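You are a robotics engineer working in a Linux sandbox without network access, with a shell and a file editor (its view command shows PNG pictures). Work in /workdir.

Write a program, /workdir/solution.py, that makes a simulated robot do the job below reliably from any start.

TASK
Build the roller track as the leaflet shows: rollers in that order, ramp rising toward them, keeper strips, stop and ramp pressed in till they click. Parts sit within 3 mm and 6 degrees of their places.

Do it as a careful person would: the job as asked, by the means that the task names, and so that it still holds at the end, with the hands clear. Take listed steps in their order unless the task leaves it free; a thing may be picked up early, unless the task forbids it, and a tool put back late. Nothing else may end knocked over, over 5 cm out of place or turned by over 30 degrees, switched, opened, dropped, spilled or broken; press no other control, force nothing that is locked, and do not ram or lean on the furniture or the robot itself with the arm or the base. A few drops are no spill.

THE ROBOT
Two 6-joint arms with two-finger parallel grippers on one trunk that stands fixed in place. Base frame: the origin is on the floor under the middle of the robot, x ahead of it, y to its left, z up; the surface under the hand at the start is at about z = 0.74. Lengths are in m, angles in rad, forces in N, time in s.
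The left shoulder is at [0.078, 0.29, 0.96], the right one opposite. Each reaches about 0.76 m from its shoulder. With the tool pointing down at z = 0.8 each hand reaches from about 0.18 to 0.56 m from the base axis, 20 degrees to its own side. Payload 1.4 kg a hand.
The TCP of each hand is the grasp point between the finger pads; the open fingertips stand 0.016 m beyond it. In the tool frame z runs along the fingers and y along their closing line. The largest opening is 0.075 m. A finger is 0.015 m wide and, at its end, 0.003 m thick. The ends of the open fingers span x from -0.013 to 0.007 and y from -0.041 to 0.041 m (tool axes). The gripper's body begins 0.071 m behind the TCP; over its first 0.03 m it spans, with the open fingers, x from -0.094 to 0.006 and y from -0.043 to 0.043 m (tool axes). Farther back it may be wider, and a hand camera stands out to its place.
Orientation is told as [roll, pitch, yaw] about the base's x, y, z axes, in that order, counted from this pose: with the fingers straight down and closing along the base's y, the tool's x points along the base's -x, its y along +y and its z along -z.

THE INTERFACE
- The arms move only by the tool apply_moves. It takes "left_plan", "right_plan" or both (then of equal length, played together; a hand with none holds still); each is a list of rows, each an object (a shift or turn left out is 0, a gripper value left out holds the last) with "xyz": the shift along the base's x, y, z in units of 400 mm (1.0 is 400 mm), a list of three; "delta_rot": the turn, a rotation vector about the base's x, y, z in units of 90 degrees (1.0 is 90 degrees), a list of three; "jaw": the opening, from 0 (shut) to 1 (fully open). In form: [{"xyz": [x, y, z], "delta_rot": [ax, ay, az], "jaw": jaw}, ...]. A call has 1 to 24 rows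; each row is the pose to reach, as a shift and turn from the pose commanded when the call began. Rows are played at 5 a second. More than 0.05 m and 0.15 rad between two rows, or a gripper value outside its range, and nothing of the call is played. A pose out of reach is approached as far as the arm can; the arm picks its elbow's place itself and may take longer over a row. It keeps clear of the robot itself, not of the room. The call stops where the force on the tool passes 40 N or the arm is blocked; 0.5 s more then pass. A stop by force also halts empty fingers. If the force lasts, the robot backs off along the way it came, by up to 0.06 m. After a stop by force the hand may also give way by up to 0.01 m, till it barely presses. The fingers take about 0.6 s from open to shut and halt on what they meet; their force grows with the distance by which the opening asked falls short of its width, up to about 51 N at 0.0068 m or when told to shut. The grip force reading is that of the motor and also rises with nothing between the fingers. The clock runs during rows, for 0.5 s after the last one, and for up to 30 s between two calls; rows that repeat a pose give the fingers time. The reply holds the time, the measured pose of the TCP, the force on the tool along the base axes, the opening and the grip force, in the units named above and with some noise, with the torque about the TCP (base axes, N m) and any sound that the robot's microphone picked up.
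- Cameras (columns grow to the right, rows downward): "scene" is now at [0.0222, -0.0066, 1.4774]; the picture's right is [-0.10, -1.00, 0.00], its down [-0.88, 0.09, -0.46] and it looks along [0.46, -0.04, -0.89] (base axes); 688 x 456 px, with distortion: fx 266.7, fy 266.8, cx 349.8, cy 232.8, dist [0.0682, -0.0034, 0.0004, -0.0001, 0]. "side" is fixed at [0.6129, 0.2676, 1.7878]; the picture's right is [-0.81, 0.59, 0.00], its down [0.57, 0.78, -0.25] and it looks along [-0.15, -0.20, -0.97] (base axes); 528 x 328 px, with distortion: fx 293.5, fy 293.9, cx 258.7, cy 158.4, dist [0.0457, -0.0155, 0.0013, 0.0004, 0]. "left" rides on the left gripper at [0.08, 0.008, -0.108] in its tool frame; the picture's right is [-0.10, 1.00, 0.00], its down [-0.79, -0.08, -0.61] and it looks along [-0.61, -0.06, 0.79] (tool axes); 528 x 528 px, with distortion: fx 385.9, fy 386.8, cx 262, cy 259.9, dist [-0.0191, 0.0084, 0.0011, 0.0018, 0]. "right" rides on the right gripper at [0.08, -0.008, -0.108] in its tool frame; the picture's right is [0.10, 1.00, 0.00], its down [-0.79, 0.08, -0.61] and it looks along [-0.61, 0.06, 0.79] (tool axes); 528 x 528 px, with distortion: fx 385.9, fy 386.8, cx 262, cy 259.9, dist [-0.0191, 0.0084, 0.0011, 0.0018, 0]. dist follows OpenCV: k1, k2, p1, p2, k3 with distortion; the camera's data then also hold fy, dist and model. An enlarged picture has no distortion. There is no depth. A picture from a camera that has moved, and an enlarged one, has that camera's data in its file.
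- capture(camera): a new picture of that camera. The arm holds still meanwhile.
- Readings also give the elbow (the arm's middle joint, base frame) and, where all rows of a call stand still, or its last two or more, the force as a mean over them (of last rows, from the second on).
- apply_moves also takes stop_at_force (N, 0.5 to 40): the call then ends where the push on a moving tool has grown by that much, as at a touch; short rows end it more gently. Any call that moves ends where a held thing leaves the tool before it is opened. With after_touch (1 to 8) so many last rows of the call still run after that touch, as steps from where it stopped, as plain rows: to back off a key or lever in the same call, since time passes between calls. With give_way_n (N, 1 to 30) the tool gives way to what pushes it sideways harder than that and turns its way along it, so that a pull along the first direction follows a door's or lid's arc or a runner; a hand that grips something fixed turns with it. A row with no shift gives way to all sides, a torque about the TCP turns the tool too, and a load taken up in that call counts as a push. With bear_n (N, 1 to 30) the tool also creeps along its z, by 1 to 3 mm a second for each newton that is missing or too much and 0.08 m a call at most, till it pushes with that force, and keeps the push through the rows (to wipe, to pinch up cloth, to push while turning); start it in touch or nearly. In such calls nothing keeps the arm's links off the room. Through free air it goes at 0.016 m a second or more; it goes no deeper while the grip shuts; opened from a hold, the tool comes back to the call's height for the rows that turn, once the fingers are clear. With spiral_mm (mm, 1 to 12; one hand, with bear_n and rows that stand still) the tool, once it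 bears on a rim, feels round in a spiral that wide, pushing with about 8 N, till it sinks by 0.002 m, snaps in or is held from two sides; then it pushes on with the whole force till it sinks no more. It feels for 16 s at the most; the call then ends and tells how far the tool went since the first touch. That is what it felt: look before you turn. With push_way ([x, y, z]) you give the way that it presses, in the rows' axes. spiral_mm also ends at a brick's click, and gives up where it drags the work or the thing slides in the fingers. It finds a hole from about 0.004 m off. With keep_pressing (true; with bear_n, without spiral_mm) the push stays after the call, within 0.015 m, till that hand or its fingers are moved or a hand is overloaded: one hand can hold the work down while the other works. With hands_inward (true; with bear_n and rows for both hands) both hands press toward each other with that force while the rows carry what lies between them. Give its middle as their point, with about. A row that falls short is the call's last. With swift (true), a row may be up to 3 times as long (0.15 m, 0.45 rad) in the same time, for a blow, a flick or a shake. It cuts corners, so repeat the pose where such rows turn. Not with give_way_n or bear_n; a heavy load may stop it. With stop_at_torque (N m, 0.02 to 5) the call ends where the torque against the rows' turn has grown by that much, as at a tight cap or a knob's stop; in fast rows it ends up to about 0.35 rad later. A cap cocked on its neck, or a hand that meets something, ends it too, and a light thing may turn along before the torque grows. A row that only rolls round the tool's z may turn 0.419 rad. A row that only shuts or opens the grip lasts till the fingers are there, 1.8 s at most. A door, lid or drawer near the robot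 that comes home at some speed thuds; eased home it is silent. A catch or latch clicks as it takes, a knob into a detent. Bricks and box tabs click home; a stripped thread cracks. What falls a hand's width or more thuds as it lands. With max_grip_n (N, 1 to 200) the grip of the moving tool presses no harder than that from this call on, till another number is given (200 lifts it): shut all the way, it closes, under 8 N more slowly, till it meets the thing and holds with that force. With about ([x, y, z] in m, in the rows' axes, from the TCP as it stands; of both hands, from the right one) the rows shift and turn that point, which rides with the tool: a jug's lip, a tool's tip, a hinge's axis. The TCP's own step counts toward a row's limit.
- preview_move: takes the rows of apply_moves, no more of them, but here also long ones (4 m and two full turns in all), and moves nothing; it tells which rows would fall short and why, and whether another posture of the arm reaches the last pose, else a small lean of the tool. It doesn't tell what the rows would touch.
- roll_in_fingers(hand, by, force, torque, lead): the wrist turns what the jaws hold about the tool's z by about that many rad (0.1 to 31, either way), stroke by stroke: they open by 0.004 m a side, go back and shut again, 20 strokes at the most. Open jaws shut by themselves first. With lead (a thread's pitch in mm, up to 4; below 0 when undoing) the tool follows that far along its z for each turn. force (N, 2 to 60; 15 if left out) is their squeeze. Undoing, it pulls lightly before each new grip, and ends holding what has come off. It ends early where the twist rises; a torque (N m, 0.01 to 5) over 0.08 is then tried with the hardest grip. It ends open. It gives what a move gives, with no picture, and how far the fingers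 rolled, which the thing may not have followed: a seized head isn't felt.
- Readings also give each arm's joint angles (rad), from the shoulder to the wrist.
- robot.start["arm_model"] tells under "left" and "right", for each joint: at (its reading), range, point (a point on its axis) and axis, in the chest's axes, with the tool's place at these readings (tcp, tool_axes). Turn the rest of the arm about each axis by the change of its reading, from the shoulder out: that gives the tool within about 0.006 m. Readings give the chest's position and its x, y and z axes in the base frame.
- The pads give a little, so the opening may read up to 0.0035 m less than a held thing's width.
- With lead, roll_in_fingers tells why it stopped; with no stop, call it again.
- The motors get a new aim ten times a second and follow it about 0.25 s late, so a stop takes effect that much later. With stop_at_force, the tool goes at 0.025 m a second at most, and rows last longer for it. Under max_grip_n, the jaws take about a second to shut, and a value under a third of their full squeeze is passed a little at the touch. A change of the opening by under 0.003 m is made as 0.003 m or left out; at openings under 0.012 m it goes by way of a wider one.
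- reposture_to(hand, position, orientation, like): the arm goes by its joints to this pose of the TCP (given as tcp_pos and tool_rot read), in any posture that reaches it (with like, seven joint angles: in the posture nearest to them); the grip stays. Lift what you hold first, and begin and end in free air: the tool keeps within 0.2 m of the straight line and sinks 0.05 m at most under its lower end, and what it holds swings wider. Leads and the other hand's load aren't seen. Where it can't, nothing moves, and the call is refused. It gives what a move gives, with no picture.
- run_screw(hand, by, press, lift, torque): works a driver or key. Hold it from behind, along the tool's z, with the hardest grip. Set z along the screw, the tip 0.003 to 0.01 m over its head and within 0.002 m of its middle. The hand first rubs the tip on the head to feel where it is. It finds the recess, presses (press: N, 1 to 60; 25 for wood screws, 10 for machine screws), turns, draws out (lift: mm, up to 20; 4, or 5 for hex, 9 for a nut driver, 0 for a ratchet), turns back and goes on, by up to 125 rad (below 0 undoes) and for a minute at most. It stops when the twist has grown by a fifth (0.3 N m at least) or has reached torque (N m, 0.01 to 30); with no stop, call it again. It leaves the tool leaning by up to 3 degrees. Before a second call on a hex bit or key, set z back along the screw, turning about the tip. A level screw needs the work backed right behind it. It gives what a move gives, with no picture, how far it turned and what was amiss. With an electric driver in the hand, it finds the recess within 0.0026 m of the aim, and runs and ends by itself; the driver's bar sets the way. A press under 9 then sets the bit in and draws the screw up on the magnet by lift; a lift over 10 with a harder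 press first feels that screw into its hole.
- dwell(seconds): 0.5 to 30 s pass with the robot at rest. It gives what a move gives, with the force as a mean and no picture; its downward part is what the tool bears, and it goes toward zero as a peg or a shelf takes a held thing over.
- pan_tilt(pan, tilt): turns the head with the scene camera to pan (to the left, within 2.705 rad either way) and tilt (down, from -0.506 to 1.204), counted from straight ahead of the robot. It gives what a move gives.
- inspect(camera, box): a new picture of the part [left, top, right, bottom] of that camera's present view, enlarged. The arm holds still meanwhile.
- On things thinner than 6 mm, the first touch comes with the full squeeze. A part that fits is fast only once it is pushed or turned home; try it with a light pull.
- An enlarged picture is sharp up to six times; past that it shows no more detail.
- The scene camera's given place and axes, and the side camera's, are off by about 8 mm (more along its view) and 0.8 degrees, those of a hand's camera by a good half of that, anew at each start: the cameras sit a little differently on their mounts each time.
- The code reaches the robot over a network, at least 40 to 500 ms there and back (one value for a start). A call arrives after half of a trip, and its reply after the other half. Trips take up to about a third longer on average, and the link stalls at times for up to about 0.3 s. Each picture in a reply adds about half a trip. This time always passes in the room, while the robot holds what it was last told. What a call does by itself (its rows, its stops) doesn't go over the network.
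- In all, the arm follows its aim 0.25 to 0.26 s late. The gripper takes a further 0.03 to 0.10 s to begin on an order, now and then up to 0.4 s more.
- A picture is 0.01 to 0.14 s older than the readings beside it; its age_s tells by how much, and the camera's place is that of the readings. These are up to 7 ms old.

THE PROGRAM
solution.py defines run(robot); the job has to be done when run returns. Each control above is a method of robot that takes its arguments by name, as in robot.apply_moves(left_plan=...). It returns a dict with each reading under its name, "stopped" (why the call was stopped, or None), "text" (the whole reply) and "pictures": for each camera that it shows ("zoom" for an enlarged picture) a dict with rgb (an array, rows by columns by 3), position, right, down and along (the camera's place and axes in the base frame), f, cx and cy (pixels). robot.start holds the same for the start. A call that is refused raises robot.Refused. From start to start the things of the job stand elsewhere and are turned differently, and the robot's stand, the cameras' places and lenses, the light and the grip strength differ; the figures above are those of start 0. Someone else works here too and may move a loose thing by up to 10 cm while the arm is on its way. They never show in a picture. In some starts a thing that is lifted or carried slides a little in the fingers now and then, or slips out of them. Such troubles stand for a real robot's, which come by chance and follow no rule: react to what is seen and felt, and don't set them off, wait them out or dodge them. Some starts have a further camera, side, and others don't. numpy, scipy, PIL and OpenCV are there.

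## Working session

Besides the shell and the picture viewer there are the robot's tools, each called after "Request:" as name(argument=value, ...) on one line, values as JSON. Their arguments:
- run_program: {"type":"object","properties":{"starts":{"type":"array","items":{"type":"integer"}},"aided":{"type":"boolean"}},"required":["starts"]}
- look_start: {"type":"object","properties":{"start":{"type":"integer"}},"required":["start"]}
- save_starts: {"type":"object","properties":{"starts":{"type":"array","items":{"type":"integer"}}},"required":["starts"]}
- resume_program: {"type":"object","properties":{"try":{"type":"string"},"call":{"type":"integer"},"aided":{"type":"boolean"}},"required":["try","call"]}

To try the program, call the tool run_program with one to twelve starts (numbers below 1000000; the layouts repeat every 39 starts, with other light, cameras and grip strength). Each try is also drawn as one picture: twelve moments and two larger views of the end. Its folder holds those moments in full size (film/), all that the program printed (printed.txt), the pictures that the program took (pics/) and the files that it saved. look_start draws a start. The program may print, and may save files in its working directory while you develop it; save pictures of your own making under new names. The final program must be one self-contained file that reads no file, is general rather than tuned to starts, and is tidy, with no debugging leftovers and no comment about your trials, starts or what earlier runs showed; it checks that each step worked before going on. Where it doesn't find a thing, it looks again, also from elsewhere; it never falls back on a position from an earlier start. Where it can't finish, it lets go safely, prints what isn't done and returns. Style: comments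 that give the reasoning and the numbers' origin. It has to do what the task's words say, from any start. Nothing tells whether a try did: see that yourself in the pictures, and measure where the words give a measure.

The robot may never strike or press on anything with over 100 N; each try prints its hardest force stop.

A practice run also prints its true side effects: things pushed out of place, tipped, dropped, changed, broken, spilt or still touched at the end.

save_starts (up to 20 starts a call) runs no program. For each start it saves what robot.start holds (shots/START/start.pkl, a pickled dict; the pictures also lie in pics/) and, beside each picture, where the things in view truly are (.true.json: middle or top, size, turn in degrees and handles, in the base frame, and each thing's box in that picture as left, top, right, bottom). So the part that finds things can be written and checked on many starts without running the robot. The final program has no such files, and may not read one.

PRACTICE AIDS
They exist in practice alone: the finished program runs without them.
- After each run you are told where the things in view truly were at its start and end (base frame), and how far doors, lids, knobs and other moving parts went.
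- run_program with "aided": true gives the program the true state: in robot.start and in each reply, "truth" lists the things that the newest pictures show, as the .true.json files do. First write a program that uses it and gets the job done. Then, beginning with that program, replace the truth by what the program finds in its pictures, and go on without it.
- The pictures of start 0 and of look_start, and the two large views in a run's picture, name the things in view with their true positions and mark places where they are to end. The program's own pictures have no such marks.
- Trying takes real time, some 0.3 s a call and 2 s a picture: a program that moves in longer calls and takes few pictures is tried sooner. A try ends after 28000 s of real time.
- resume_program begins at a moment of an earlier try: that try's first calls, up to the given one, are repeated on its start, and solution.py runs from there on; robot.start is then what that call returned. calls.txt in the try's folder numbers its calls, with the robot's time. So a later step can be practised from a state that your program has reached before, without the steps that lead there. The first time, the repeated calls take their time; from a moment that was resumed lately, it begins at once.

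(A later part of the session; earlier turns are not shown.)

Request:
run_program(starts=[2011,2012,2018,2021,2023,2024,2025,2029,2035,2037], aided=true)

```text
start 2011: the program ran to its end; ended at 1705 s after 824 calls; force stops 0; side effects: none; picture: runs/052_start2011/film.png
truly, at the start (base frame, m): track channel middle [0.395, -0.05, 0.756], turned -90.0 degrees; plain roller middle [0.306, 0.285, 0.763], turned 0.0 degrees; brake roller middle [0.372, -0.385, 0.763], turned 0.0 degrees; plain roller middle [0.437, 0.285, 0.763], turned 0.0 degrees; plain roller middle [0.504, 0.285, 0.763], turned 0.0 degrees; brake roller middle [0.503, -0.385, 0.763], turned 0.0 degrees; plain roller middle [0.437, -0.385, 0.763], turned 0.0 degrees; plain roller middle [0.305, -0.385, 0.763], turned 0.0 degrees; entry roller middle [0.371, 0.285, 0.763], turned 0.0 degrees; keeper strip middle [0.617, -0.215, 0.745], turned -85.0 degrees; keeper strip middle [0.617, 0.082, 0.745], turned -84.0 degrees; keeper strip middle [0.286, 0.053, 0.745], turned -125.0 degrees; keeper strip middle [0.463, -0.208, 0.759], turned 96.0 degrees; carton stop middle [0.299, -0.284, 0.751], turned 32.0 degrees; entry ramp middle [0.291, 0.199, 0.755], turned -58.0 degrees
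truly, at the end (base frame, m): track channel middle [0.394, -0.05, 0.756], turned -90.0 degrees; plain roller middle [0.393, 0.132, 0.765], turned -90.0 degrees; brake roller middle [0.393, 0.08, 0.765], turned 90.0 degrees; plain roller middle [0.393, -0.024, 0.765], turned -90.0 degrees; plain roller middle [0.393, 0.028, 0.765], turned -90.0 degrees; brake roller middle [0.393, -0.076, 0.765], turned 90.0 degrees; plain roller middle [0.394, -0.128, 0.765], turned 90.0 degrees; plain roller middle [0.394, -0.18, 0.765], turned 90.0 degrees; entry roller middle [0.394, -0.232, 0.765], turned -90.0 degrees; keeper strip middle [0.422, -0.154, 0.762], turned 90.0 degrees; keeper strip middle [0.421, 0.054, 0.762], turned 90.0 degrees; keeper strip middle [0.365, 0.054, 0.762], turned -90.0 degrees; keeper strip middle [0.366, -0.154, 0.762], turned 90.0 degrees; carton stop middle [0.393, 0.175, 0.778], turned -90.0 degrees; entry ramp middle [0.394, -0.272, 0.764], turned -90.0 degrees
The roller track is built.
troubles 0 real 1320 cpu 183

start 2012: the program ran to its end; ended at 1856 s after 1015 calls; force stops 0; side effects: none; picture: runs/052_start2012/film.png
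truly, at the start (base frame, m): track channel middle [0.464, 0.021, 0.756], turned -93.0 degrees; plain roller middle [0.406, 0.335, 0.763], turned 0.0 degrees; brake roller middle [0.472, -0.335, 0.763], turned 0.0 degrees; plain roller middle [0.537, 0.335, 0.763], turned 0.0 degrees; plain roller middle [0.604, 0.335, 0.763], turned 0.0 degrees; brake roller middle [0.603, -0.335, 0.763], turned 0.0 degrees; plain roller middle [0.537, -0.335, 0.763], turned 0.0 degrees; plain roller middle [0.405, -0.335, 0.763], turned 0.0 degrees; entry roller middle [0.471, 0.335, 0.763], turned 0.0 degrees; keeper strip middle [0.331, 0.301, 0.745], turned -82.0 degrees; keeper strip middle [0.685, 0.212, 0.747], turned 76.0 degrees; keeper strip middle [0.68, -0.074, 0.746], turned -80.0 degrees; keeper strip middle [0.583, -0.174, 0.763], turned -110.0 degrees; carton stop middle [0.345, -0.164, 0.751], turned -156.0 degrees; entry ramp middle [0.366, -0.07, 0.755], turned -108.0 degrees
truly, at the end (base frame, m): track channel middle [0.464, 0.021, 0.756], turned -93.0 degrees; plain roller middle [0.473, 0.203, 0.765], turned -93.0 degrees; brake roller middle [0.463, -0.005, 0.765], turned 87.0 degrees; plain roller middle [0.468, 0.099, 0.765], turned -93.0 degrees; plain roller middle [0.465, 0.047, 0.765], turned -93.0 degrees; brake roller middle [0.47, 0.151, 0.765], turned 87.0 degrees; plain roller middle [0.46, -0.057, 0.765], turned 87.0 degrees; plain roller middle [0.457, -0.109, 0.765], turned 87.0 degrees; entry roller middle [0.455, -0.161, 0.765], turned -93.0 degrees; keeper strip middle [0.487, -0.084, 0.762], turned 87.0 degrees; keeper strip middle [0.441, 0.126, 0.762], turned 87.0 degrees; keeper strip middle [0.497, 0.123, 0.762], turned 87.0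 degrees; keeper strip middle [0.431, -0.081, 0.762], turned -93.0 degrees; carton stop middle [0.475, 0.246, 0.778], turned -93.0 degrees; entry ramp middle [0.453, -0.201, 0.764], turned -93.0 degrees
Setback: no way on for the keeper strip
The roller track is built.
troubles 1 real 1538 cpu 296

start 2018: the program ran to its end; ended at 1662 s after 815 calls; force stops 0; side effects: none; picture: runs/052_start2018/film.png
truly, at the start (base frame, m): track channel middle [0.492, -0.151, 0.756], turned -83.0 degrees; plain roller middle [0.406, 0.235, 0.763], turned 0.0 degrees; brake roller middle [0.472, -0.435, 0.763], turned 0.0 degrees; plain roller middle [0.537, 0.235, 0.763], turned 0.0 degrees; plain roller middle [0.604, 0.235, 0.763], turned 0.0 degrees; brake roller middle [0.603, -0.435, 0.763], turned 0.0 degrees; plain roller middle [0.537, -0.435, 0.763], turned 0.0 degrees; plain roller middle [0.405, -0.435, 0.763], turned 0.0 degrees; entry roller middle [0.471, 0.235, 0.763], turned 0.0 degrees; keeper strip middle [0.309, 0.126, 0.745], turned -100.0 degrees; keeper strip middle [0.539, 0.183, 0.747], turned -176.0 degrees; keeper strip middle [0.59, -0.235, 0.763], turned -90.0 degrees; keeper strip middle [0.638, -0.235, 0.763], turned -90.0 degrees; carton stop middle [0.33, -0.292, 0.751], turned 177.0 degrees; entry ramp middle [0.598, -0.097, 0.755], turned -176.0 degrees
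truly, at the end (base frame, m): track channel middle [0.49, -0.15, 0.756], turned -82.0 degrees; plain roller middle [0.48, -0.073, 0.765], turned -82.0 degrees; brake roller middle [0.493, -0.176, 0.765], turned -82.0 degrees; plain roller middle [0.466, 0.03, 0.765], turned -82.0 degrees; plain roller middle [0.5, -0.227, 0.765], turned -82.0 degrees; brake roller middle [0.473, -0.022, 0.765], turned 97.0 degrees; plain roller middle [0.507, -0.279, 0.765], turned -82.0 degrees; plain roller middle [0.487, -0.125, 0.765], turned -82.0 degrees; entry roller middle [0.514, -0.331, 0.765], turned -82.0 degrees; keeper strip middle [0.505, -0.044, 0.762], turned -82.0 degrees; keeper strip middle [0.449, -0.051, 0.762], turned 98.0 degrees; keeper strip middle [0.532, -0.25, 0.762], turned 98.0 degrees; keeper strip middle [0.476, -0.257, 0.762], turned -82.0 degrees; carton stop middle [0.461, 0.073, 0.778], turned -82.0 degrees; entry ramp middle [0.519, -0.371, 0.764], turned -82.0 degrees
The roller track is built.
troubles 0 real 1302 cpu 188

start 2021: the program ran to its end; ended at 2116 s after 1127 calls; force stops 0; side effects: none; picture: runs/052_start2021/film.png
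truly, at the start (base frame, m): track channel middle [0.465, -0.082, 0.756], turned -95.0 degrees; plain roller middle [0.406, 0.235, 0.763], turned 0.0 degrees; brake roller middle [0.472, -0.435, 0.763], turned 0.0 degrees; plain roller middle [0.537, 0.235, 0.763], turned 0.0 degrees; plain roller middle [0.604, 0.235, 0.763], turned 0.0 degrees; brake roller middle [0.603, -0.435, 0.763], turned 0.0 degrees; plain roller middle [0.537, -0.435, 0.763], turned 0.0 degrees; plain roller middle [0.405, -0.435, 0.763], turned 0.0 degrees; entry roller middle [0.471, 0.235, 0.763], turned 0.0 degrees; keeper strip middle [0.557, -0.012, 0.747], turned -88.0 degrees; keeper strip middle [0.709, 0.12, 0.745], turned -98.0 degrees; keeper strip middle [0.628, -0.26, 0.763], turned 69.0 degrees; keeper strip middle [0.717, -0.225, 0.745], turned 79.0 degrees; carton stop middle [0.346, 0.012, 0.751], turned 20.0 degrees; entry ramp middle [0.35, 0.326, 0.755], turned 159.0 degrees
truly, at the end (base frame, m): track channel middle [0.465, -0.082, 0.756], turned -95.0 degrees; plain roller middle [0.48, 0.099, 0.765], turned -95.0 degrees; brake roller middle [0.463, -0.107, 0.765], turned 85.0 degrees; plain roller middle [0.467, -0.056, 0.765], turned -95.0 degrees; plain roller middle [0.471, -0.004, 0.765], turned -95.0 degrees; brake roller middle [0.475, 0.048, 0.765], turned 85.0 degrees; plain roller middle [0.455, -0.211, 0.765], turned -95.0 degrees; plain roller middle [0.459, -0.16, 0.765], turned 85.0 degrees; entry roller middle [0.45, -0.263, 0.765], turned -95.0 degrees; keeper strip middle [0.446, 0.024, 0.762], turned 85.0 degrees; keeper strip middle [0.429, -0.183, 0.762], turned 85.0 degrees; keeper strip middle [0.502, 0.019, 0.762], turned 85.0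 degrees; keeper strip middle [0.485, -0.187, 0.762], turned 85.0 degrees; carton stop middle [0.484, 0.142, 0.778], turned -95.0 degrees; entry ramp middle [0.447, -0.303, 0.764], turned -95.0 degrees
Setback: stopped in row 1 (right hand): the held thing left the tool; the commanded pose is now the measured one
Setback: no way on for the keeper strip
The roller track is built.
troubles 2 real 1729 cpu 345

start 2023: the program ran to its end; ended at 1886 s after 997 calls; force stops 0; side effects: none; picture: runs/052_start2023/film.png
truly, at the start (base frame, m): track channel middle [0.516, -0.056, 0.756], turned -89.0 degrees; plain roller middle [0.406, 0.285, 0.763], turned 0.0 degrees; brake roller middle [0.472, -0.385, 0.763], turned 0.0 degrees; plain roller middle [0.537, 0.285, 0.763], turned 0.0 degrees; plain roller middle [0.604, 0.285, 0.763], turned 0.0 degrees; brake roller middle [0.603, -0.385, 0.763], turned 0.0 degrees; plain roller middle [0.537, -0.385, 0.763], turned 0.0 degrees; plain roller middle [0.405, -0.385, 0.763], turned 0.0 degrees; entry roller middle [0.471, 0.285, 0.763], turned 0.0 degrees; keeper strip middle [0.375, 0.083, 0.745], turned -37.0 degrees; keeper strip middle [0.691, 0.073, 0.745], turned 86.0 degrees; keeper strip middle [0.719, -0.215, 0.745], turned -82.0 degrees; keeper strip middle [0.503, -0.518, 0.745], turned -150.0 degrees; carton stop middle [0.396, -0.259, 0.751], turned 12.0 degrees; entry ramp middle [0.396, -0.093, 0.755], turned 162.0 degrees
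truly, at the end (base frame, m): track channel middle [0.516, -0.056, 0.756], turned -89.0 degrees; plain roller middle [0.513, 0.126, 0.765], turned -89.0 degrees; brake roller middle [0.516, -0.082, 0.765], turned 90.0 degrees; plain roller middle [0.515, 0.022, 0.765], turned 91.0 degrees; plain roller middle [0.515, -0.03, 0.765], turned -88.0 degrees; brake roller middle [0.514, 0.074, 0.765], turned -89.0 degrees; plain roller middle [0.517, -0.134, 0.765], turned 91.0 degrees; plain roller middle [0.517, -0.186, 0.765], turned -89.0 degrees; entry roller middle [0.518, -0.238, 0.765], turned -90.0 degrees; keeper strip middle [0.489, -0.16, 0.762], turned 91.0 degrees; keeper strip middle [0.545, -0.16, 0.762], turned 91.0 degrees; keeper strip middle [0.543, 0.048, 0.762], turned -89.0 degrees; keeper strip middle [0.487, 0.047, 0.762], turned -89.0 degrees; carton stop middle [0.513, 0.169, 0.778], turned -89.0 degrees; entry ramp middle [0.519, -0.278, 0.764], turned -89.0 degrees
Setback: the red roller slipped
Setback: no way on for the red roller
The roller track is built.
troubles 2 real 1588 cpu 318

start 2024: the program ran to its end; ended at 1633 s after 832 calls; force stops 0; side effects: none; picture: runs/052_start2024/film.png
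truly, at the start (base frame, m): track channel middle [0.438, -0.11, 0.756], turned -98.0 degrees; plain roller middle [0.356, 0.185, 0.763], turned 0.0 degrees; brake roller middle [0.422, -0.485, 0.763], turned 0.0 degrees; plain roller middle [0.487, 0.185, 0.763], turned 0.0 degrees; plain roller middle [0.554, 0.185, 0.763], turned 0.0 degrees; brake roller middle [0.553, -0.485, 0.763], turned 0.0 degrees; plain roller middle [0.487, -0.485, 0.763], turned 0.0 degrees; plain roller middle [0.355, -0.485, 0.763], turned 0.0 degrees; entry roller middle [0.421, 0.185, 0.763], turned 0.0 degrees; keeper strip middle [0.541, -0.015, 0.763], turned -90.0 degrees; keeper strip middle [0.667, 0.1, 0.745], turned -93.0 degrees; keeper strip middle [0.303, -0.141, 0.745], turned 98.0 degrees; keeper strip middle [0.629, -0.333, 0.747], turned 94.0 degrees; carton stop middle [0.629, -0.149, 0.751], turned -179.0 degrees; entry ramp middle [0.298, 0.062, 0.755], turned 25.0 degrees
truly, at the end (base frame, m): track channel middle [0.437, -0.109, 0.756], turned -97.0 degrees; plain roller middle [0.441, -0.084, 0.765], turned -98.0 degrees; brake roller middle [0.434, -0.135, 0.765], turned 82.0 degrees; plain roller middle [0.461, 0.071, 0.765], turned -98.0 degrees; plain roller middle [0.447, -0.032, 0.765], turned -98.0 degrees; brake roller middle [0.454, 0.019, 0.765], turned 82.0 degrees; plain roller middle [0.427, -0.187, 0.765], turned 83.0 degrees; plain roller middle [0.42, -0.238, 0.765], turned -98.0 degrees; entry roller middle [0.414, -0.29, 0.765], turned -97.0 degrees; keeper strip middle [0.452, -0.216, 0.762], turned 83.0 degrees; keeper strip middle [0.423, -0.003, 0.762], turned 83.0 degrees; keeper strip middle [0.396, -0.209, 0.762], turned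 83.0 degrees; keeper strip middle [0.479, -0.01, 0.762], turned -97.0 degrees; carton stop middle [0.467, 0.114, 0.778], turned -98.0 degrees; entry ramp middle [0.408, -0.33, 0.764], turned -97.0 degrees
The roller track is built.
troubles 0 real 1281 cpu 183

start 2025: the program ran to its end; ended at 1817 s after 987 calls; force stops 0; side effects: none; picture: runs/052_start2025/film.png
truly, at the start (base frame, m): track channel middle [0.494, -0.15, 0.756], turned -90.0 degrees; plain roller middle [0.406, 0.185, 0.763], turned 0.0 degrees; brake roller middle [0.472, -0.485, 0.763], turned 0.0 degrees; plain roller middle [0.537, 0.185, 0.763], turned 0.0 degrees; plain roller middle [0.604, 0.185, 0.763], turned 0.0 degrees; brake roller middle [0.603, -0.485, 0.763], turned 0.0 degrees; plain roller middle [0.537, -0.485, 0.763], turned 0.0 degrees; plain roller middle [0.405, -0.485, 0.763], turned 0.0 degrees; entry roller middle [0.471, 0.185, 0.763], turned 0.0 degrees; keeper strip middle [0.488, 0.126, 0.745], turned 180.0 degrees; keeper strip middle [0.649, -0.002, 0.749], turned -173.0 degrees; keeper strip middle [0.735, -0.189, 0.745], turned -86.0 degrees; keeper strip middle [0.366, -0.28, 0.745], turned 72.0 degrees; carton stop middle [0.374, -0.575, 0.751], turned 59.0 degrees; entry ramp middle [0.421, 0.308, 0.755], turned 36.0 degrees
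truly, at the end (base frame, m): track channel middle [0.493, -0.15, 0.756], turned -90.0 degrees; plain roller middle [0.493, -0.124, 0.765], turned 90.0 degrees; brake roller middle [0.493, -0.176, 0.765], turned -90.0 degrees; plain roller middle [0.493, 0.032, 0.765], turned -89.0 degrees; plain roller middle [0.493, -0.072, 0.765], turned -90.0 degrees; brake roller middle [0.493, -0.02, 0.765], turned 90.0 degrees; plain roller middle [0.494, -0.28, 0.765], turned -90.0 degrees; plain roller middle [0.494, -0.228, 0.765], turned -90.0 degrees; entry roller middle [0.494, -0.332, 0.765], turned -90.0 degrees; keeper strip middle [0.466, -0.254, 0.762], turned -90.0 degrees; keeper strip middle [0.522, -0.254, 0.762], turned -90.0 degrees; keeper strip middle [0.521, -0.046, 0.762], turned -90.0 degrees; keeper strip middle [0.465, -0.047, 0.762], turned 90.0 degrees; carton stop middle [0.493, 0.075, 0.778], turned -90.0 degrees; entry ramp middle [0.494, -0.372, 0.764], turned -90.0 degrees
Setback: no way on for the red roller
Setback: the hand doesn't get to its place
The roller track is built.
troubles 2 real 1416 cpu 235

start 2029: the program ran to its end; ended at 1601 s after 749 calls; force stops 0; side effects: none; picture: runs/052_start2029/film.png
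truly, at the start (base frame, m): track channel middle [0.456, -0.059, 0.756], turned -94.0 degrees; plain roller middle [0.406, 0.285, 0.763], turned 0.0 degrees; brake roller middle [0.472, -0.385, 0.763], turned 0.0 degrees; plain roller middle [0.537, 0.285, 0.763], turned 0.0 degrees; plain roller middle [0.604, 0.285, 0.763], turned 0.0 degrees; brake roller middle [0.603, -0.385, 0.763], turned 0.0 degrees; plain roller middle [0.537, -0.385, 0.763], turned 0.0 degrees; plain roller middle [0.405, -0.385, 0.763], turned 0.0 degrees; entry roller middle [0.471, 0.285, 0.763], turned 0.0 degrees; keeper strip middle [0.591, 0.085, 0.763], turned -90.0 degrees; keeper strip middle [0.689, 0.038, 0.748], turned -119.0 degrees; keeper strip middle [0.578, -0.129, 0.763], turned -85.0 degrees; keeper strip middle [0.649, -0.282, 0.747], turned -163.0 degrees; carton stop middle [0.326, -0.267, 0.751], turned -178.0 degrees; entry ramp middle [0.337, -0.135, 0.755], turned -79.0 degrees
truly, at the end (base frame, m): track channel middle [0.455, -0.059, 0.756], turned -95.0 degrees; plain roller middle [0.469, 0.122, 0.765], turned -95.0 degrees; brake roller middle [0.453, -0.085, 0.765], turned 85.0 degrees; plain roller middle [0.461, 0.019, 0.765], turned -94.0 degrees; plain roller middle [0.457, -0.033, 0.765], turned -94.0 degrees; brake roller middle [0.465, 0.071, 0.765], turned 85.0 degrees; plain roller middle [0.445, -0.188, 0.765], turned 85.0 degrees; plain roller middle [0.448, -0.137, 0.765], turned 85.0 degrees; entry roller middle [0.441, -0.24, 0.765], turned -94.0 degrees; keeper strip middle [0.435, 0.047, 0.762], turned -94.0 degrees; keeper strip middle [0.491, 0.042, 0.762], turned -94.0 degrees; keeper strip middle [0.475, -0.165, 0.762],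 turned 85.0 degrees; keeper strip middle [0.419, -0.16, 0.762], turned -95.0 degrees; carton stop middle [0.473, 0.165, 0.778], turned -94.0 degrees; entry ramp middle [0.437, -0.28, 0.764], turned -94.0 degrees
The roller track is built.
troubles 0 real 1168 cpu 151

start 2035: the program ran to its end; ended at 1582 s after 842 calls; force stops 0; side effects: none; picture: runs/052_start2035/film.png
truly, at the start (base frame, m): track channel middle [0.5, 0.076, 0.756], turned -91.0 degrees; plain roller middle [0.406, 0.385, 0.763], turned 0.0 degrees; brake roller middle [0.472, -0.285, 0.763], turned 0.0 degrees; plain roller middle [0.537, 0.385, 0.763], turned 0.0 degrees; plain roller middle [0.604, 0.385, 0.763], turned 0.0 degrees; brake roller middle [0.603, -0.285, 0.763], turned 0.0 degrees; plain roller middle [0.537, -0.285, 0.763], turned 0.0 degrees; plain roller middle [0.405, -0.285, 0.763], turned 0.0 degrees; entry roller middle [0.471, 0.385, 0.763], turned 0.0 degrees; keeper strip middle [0.71, 0.081, 0.745], turned -103.0 degrees; keeper strip middle [0.639, 0.185, 0.763], turned -90.0 degrees; keeper strip middle [0.695, -0.298, 0.745], turned 77.0 degrees; keeper strip middle [0.638, -0.085, 0.763], turned -90.0 degrees; carton stop middle [0.504, -0.376, 0.751], turned 28.0 degrees; entry ramp middle [0.386, 0.256, 0.755], turned 57.0 degrees
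truly, at the end (base frame, m): track channel middle [0.499, 0.076, 0.756], turned -91.0 degrees; plain roller middle [0.5, 0.154, 0.765], turned -91.0 degrees; brake roller middle [0.498, 0.05, 0.765], turned 88.0 degrees; plain roller middle [0.499, 0.102, 0.765], turned -91.0 degrees; plain roller middle [0.502, 0.258, 0.765], turned -91.0 degrees; brake roller middle [0.501, 0.206, 0.765], turned 88.0 degrees; plain roller middle [0.496, -0.054, 0.765], turned 88.0 degrees; plain roller middle [0.497, -0.002, 0.765], turned 88.0 degrees; entry roller middle [0.495, -0.105, 0.765], turned -91.0 degrees; keeper strip middle [0.473, 0.181, 0.762], turned -91.0 degrees; keeper strip middle [0.529, 0.18, 0.762], turned -91.0 degrees; keeper strip middle [0.525, -0.028, 0.762], turned 89.0 degrees; keeper strip middle [0.469, -0.027, 0.762], turned -91.0 degrees; carton stop middle [0.503, 0.301, 0.778], turned -91.0 degrees; entry ramp middle [0.495, -0.146, 0.764], turned -91.0 degrees
Setback: the keeper strip slipped
The roller track is built.
troubles 1 real 1363 cpu 237

start 2037: the program ran to its end; ended at 1753 s after 888 calls; force stops 0; side effects: none; picture: runs/052_start2037/film.png
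truly, at the start (base frame, m): track channel middle [0.502, -0.183, 0.756], turned 92.0 degrees; plain roller middle [0.406, 0.185, 0.763], turned 0.0 degrees; brake roller middle [0.472, -0.485, 0.763], turned 0.0 degrees; plain roller middle [0.537, 0.185, 0.763], turned 0.0 degrees; plain roller middle [0.604, 0.185, 0.763], turned 0.0 degrees; brake roller middle [0.603, -0.485, 0.763], turned 0.0 degrees; plain roller middle [0.537, -0.485, 0.763], turned 0.0 degrees; plain roller middle [0.405, -0.485, 0.763], turned 0.0 degrees; entry roller middle [0.471, 0.185, 0.763], turned 0.0 degrees; keeper strip middle [0.375, -0.093, 0.745], turned -125.0 degrees; keeper strip middle [0.524, 0.122, 0.745], turned -4.0 degrees; keeper strip middle [0.591, -0.285, 0.763], turned -90.0 degrees; keeper strip middle [0.714, -0.377, 0.745], turned -81.0 degrees; carton stop middle [0.307, -0.472, 0.751], turned -54.0 degrees; entry ramp middle [0.442, 0.277, 0.755], turned 114.0 degrees
truly, at the end (base frame, m): track channel middle [0.502, -0.183, 0.756], turned 92.0 degrees; plain roller middle [0.506, -0.365, 0.765], turned 92.0 degrees; brake roller middle [0.505, -0.312, 0.765], turned 92.0 degrees; plain roller middle [0.498, -0.053, 0.765], turned -88.0 degrees; plain roller middle [0.499, -0.105, 0.765], turned -88.0 degrees; brake roller middle [0.5, -0.157, 0.765], turned 92.0 degrees; plain roller middle [0.502, -0.209, 0.765], turned 92.0 degrees; plain roller middle [0.503, -0.261, 0.765], turned 92.0 degrees; entry roller middle [0.496, -0.001, 0.765], turned -88.0 degrees; keeper strip middle [0.476, -0.287, 0.762], turned 92.0 degrees; keeper strip middle [0.532, -0.286, 0.762], turned 92.0 degrees; keeper strip middle [0.471, -0.08, 0.762], turned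 -88.0 degrees; keeper strip middle [0.527, -0.078, 0.762], turned 92.0 degrees; carton stop middle [0.508, -0.408, 0.778], turned 91.0 degrees; entry ramp middle [0.496, 0.039, 0.764], turned 92.0 degrees
Setback: the keeper strip slipped
Setback: no way within reach
The roller track is built.
troubles 2 real 1341 cpu 208
```

```bash
cd /workdir; cat dev/ctx.sh; dev/ctx.sh runs/052_start2025 'TROUBLE no way' 14 8 | cut -c1-230; echo ======; dev/ctx.sh runs/052_start2025 'TROUBLE the hand' 14 5 | cut -c1-230; echo ======; dev/ctx.sh runs/052_start2037 'TROUBLE no way' 22 6 | cut -c1-230
```

```text
#!/bin/bash
# ctx.sh dir pattern before [after] [nth]
n=$(grep -nE "$2" $1/notes.txt | sed -n "${5:-1}p" | cut -d: -f1); sed -n "$((n-$3)),$((n+${4:-0}))p" $1/notes.txt | sed -e 's/  */ /g; s/\[ /[/g' | cut -c1-${W:-190}
 loose red roller [-0.07 -0.08 0.85 0.32 -0. ] 0.85 [-24.2 -50. -120.4] [5.2 -5.4 -8.1] up 88.0
 #36 loose call 198
pick red roller right cost 0.2 [0.611 -0.484 0.763] w36 tip[0 -1 -3] dir[0.16 -0.34 -0.93] lean0
 settle right 0 [-0.7 0. -0.5] 0.31
 loose red roller [0.89] 0.89 [2.2 -0. -0.6] [-0.1 1. -0.7] up 89.8
 #37 loose call 202
 settle right 1 [-0.4 -0.4 1.3] 0.17
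 deep [0.3 0.4 -1.6]
 settle right 1 [0.8 -0.2 0.5] 0.34
 down [-2.3 -1.4 0.9] [-3.5 0.9 -0.3] open 56
 gap 34.6 of 36.2 force 57
 held 0.65 gap 34.6 [-4.5 -0. -0.2 -0.1 -0.9 -0.4]
 #38 held call 212
put away red roller [0.39 0. 0.772] 0.5
TROUBLE no way on for the red roller
 channel again [0.84 0.84 0.65 0.64] [-0.5 0.3 0. -0. 0. 0.1]
 review [('blu*', 0.8), ('red*', 0.71), ('kee', 0.94), ('kee', 0.84), ('kee', 0.89), ('kee', 0.82), ('red', 0.94), ('whi', 0.85), ('whi', 0.76), ('whi', 0.75), ('whi', 0.72), ('whi', 0.7), (
 #39 view call 232
pick red roller right cost 1.3 [0.395 -0.002 0.757] w40 tip[-2 0 11] dir[0.17 0. -0.98] lean0
 settle right 0 [0.7 -0.2 -0.3] 0.16
 loose red roller [0.68 0.7 0.18 0.13 0.48] 0.68 [-0. 1.2 0.7] [-2. -1. 0.2] up 79.6
 #40 loose call 237
pick red roller right cost 1.3 [0.392 -0.003 0.757] w40 tip[0 0 12] dir[0. 0. -1.] lean0
======
 channel again [0.77 0.77 0.54 0.55] [-0.7 -0.8 0. 0. 0. 0.1]
 review [('blu*', 0.8), ('red*', 0.71), ('red*', 0.94), ('whi*', 0.85), ('whi*', 0.76), ('whi*', 0.76), ('whi*', 0.73), ('whi*', 0.72), ('kee*', 0.94), ('kee*', 0.85), ('kee*', 0.88), ('kee+
 #98 view call 685
 drag depth 0 66 11.3
drag keeper strip right [0.705 -0.248 0.761] [0.64 0.05 -0.77] [-0.018 -0.018 0. ]
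 settle right 1 [2.6 -1.4 -0.2] 0.46
 loose keeper strip [0.76 0.38 0.75 0.75] 0.75 [2.3 1. 0.4] [-1.3 0.5 0.2] up 8.1
 #99 loose call 691
 pulled [-18. -22. 3.] [3. 0.6 -1. ]
 channel again [0.76 0.76 0.54 0.54] [-0.7 -0.8 0. -0. 0. 0.1]
 review [('blu*', 0.8), ('red*', 0.71), ('red*', 0.94), ('whi*', 0.85), ('whi*', 0.76), ('whi*', 0.76), ('whi*', 0.73), ('whi*', 0.72), ('kee*', 0.94), ('kee*', 0.85), ('kee*', 0.88), ('kee+
 #100 view call 705
pick keeper strip right cost 28.1 [0.71 -0.164 0.745] w8 tip[80 4 34] dir[-0.5 -0.78 -0.37] lean0
 settle right 0 [4.8 -0.1 18.9] 1.79
TROUBLE the hand doesn't get to its place
 channel again [0.76 0.77 0.55 0.54] [-0.7 -0.8 0. 0. -0. 0.1]
 review [('blu*', 0.8), ('red*', 0.71), ('red*', 0.94), ('whi*', 0.85), ('whi*', 0.76), ('whi*', 0.76), ('whi*', 0.73), ('whi*', 0.72), ('kee*', 0.94), ('kee*', 0.85), ('kee*', 0.88), ('kee'
 #101 view call 722
pick keeper strip right cost 31.1 [0.71 -0.164 0.745] w8 tip[80 4 34] dir[-0.5 -0.78 -0.37] lean0
 settle right 0 [2.4 0.5 5.9] 0.55
======
 pulled [-18. -21. 1.] [4.4 -0.1 1.5]
 channel again [0.78 0.78 0.58 0.55] [-0.2 2. 0. 0. -0. 0.1]
 review [('blu*', 0.81), ('red*', 0.73), ('red*', 0.67), ('whi*', 0.82), ('whi*', 0.78), ('whi*', 0.73), ('whi*', 0.71), ('whi*', 0.7), ('kee*', 0.85), ('kee*', 0.89), ('kee*', 0.82), ('kee+
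 #88 view call 584
pick keeper strip right cost 26.0 [0.694 -0.393 0.746] w8 tip[-40 4 34] dir[0.5 -0.78 -0.37] lean0
 settle right 0 [-1.7 -0.4 -2.5] 0.44
 loose keeper strip [0.83 0.4 0.83 0.86] 0.86 [0.5 0.7 -0.1] [0.2 -0.7 -3.5] up 7.7
 #89 loose call 589
 settle right 1 [0. 0.6 1. ] 0.40
 down [1.3 -0.1 -2.3] [-2. 0.2 5.2] open 28
 gap 6.8 of 8.0 force 58
 held 0.16 gap 6.8 False
 #90 held call 596
TROUBLE the keeper strip slipped
 channel again [0.78 0.78 0.56 0.54] [-0.2 2. 0. 0. -0. 0.1]
 review [('blu*', 0.81), ('red*', 0.73), ('red*', 0.67), ('whi*', 0.82), ('whi*', 0.78), ('whi*', 0.73), ('whi*', 0.71), ('whi*', 0.7), ('kee*', 0.85), ('kee*', 0.89), ('kee*', 0.82), ('kee'
 #91 view call 607
next air cost 17.6 [0.384 0. 0.841]
to left w13 tip[52 0 30] dir[-0.5 0. -0.87] lean0
 settle right 0 [1.9 2.4 5.6] 1.21
 held 0.68 gap 6.8 [-0.6 -1.8 6.3 -20.4 1.6 12.5]
 #92 held call 612
TROUBLE no way within reach
 channel again [0.78 0.78 0.56 0.55] [-0.2 2. 0. -0. -0. 0.1]
 review [('blu*', 0.81), ('red*', 0.73), ('red*', 0.67), ('whi*', 0.82), ('whi*', 0.78), ('whi*', 0.73), ('whi*', 0.71), ('whi*', 0.7), ('kee*', 0.85), ('kee*', 0.89), ('kee*', 0.82), ('kee'
 #93 view call 628
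put away keeper strip [0.36 0. 0.776] 0.6
 channel again [0.78 0.78 0.57 0.56] [-0.2 2. 0. -0. -0. 0.1]
 review [('blu*', 0.81), ('red*', 0.73), ('red*', 0.67), ('whi*', 0.82), ('whi*', 0.78), ('whi*', 0.73), ('whi*', 0.71), ('whi*', 0.7), ('kee*', 0.85), ('kee*', 0.89), ('kee*', 0.82), ('kee+
```

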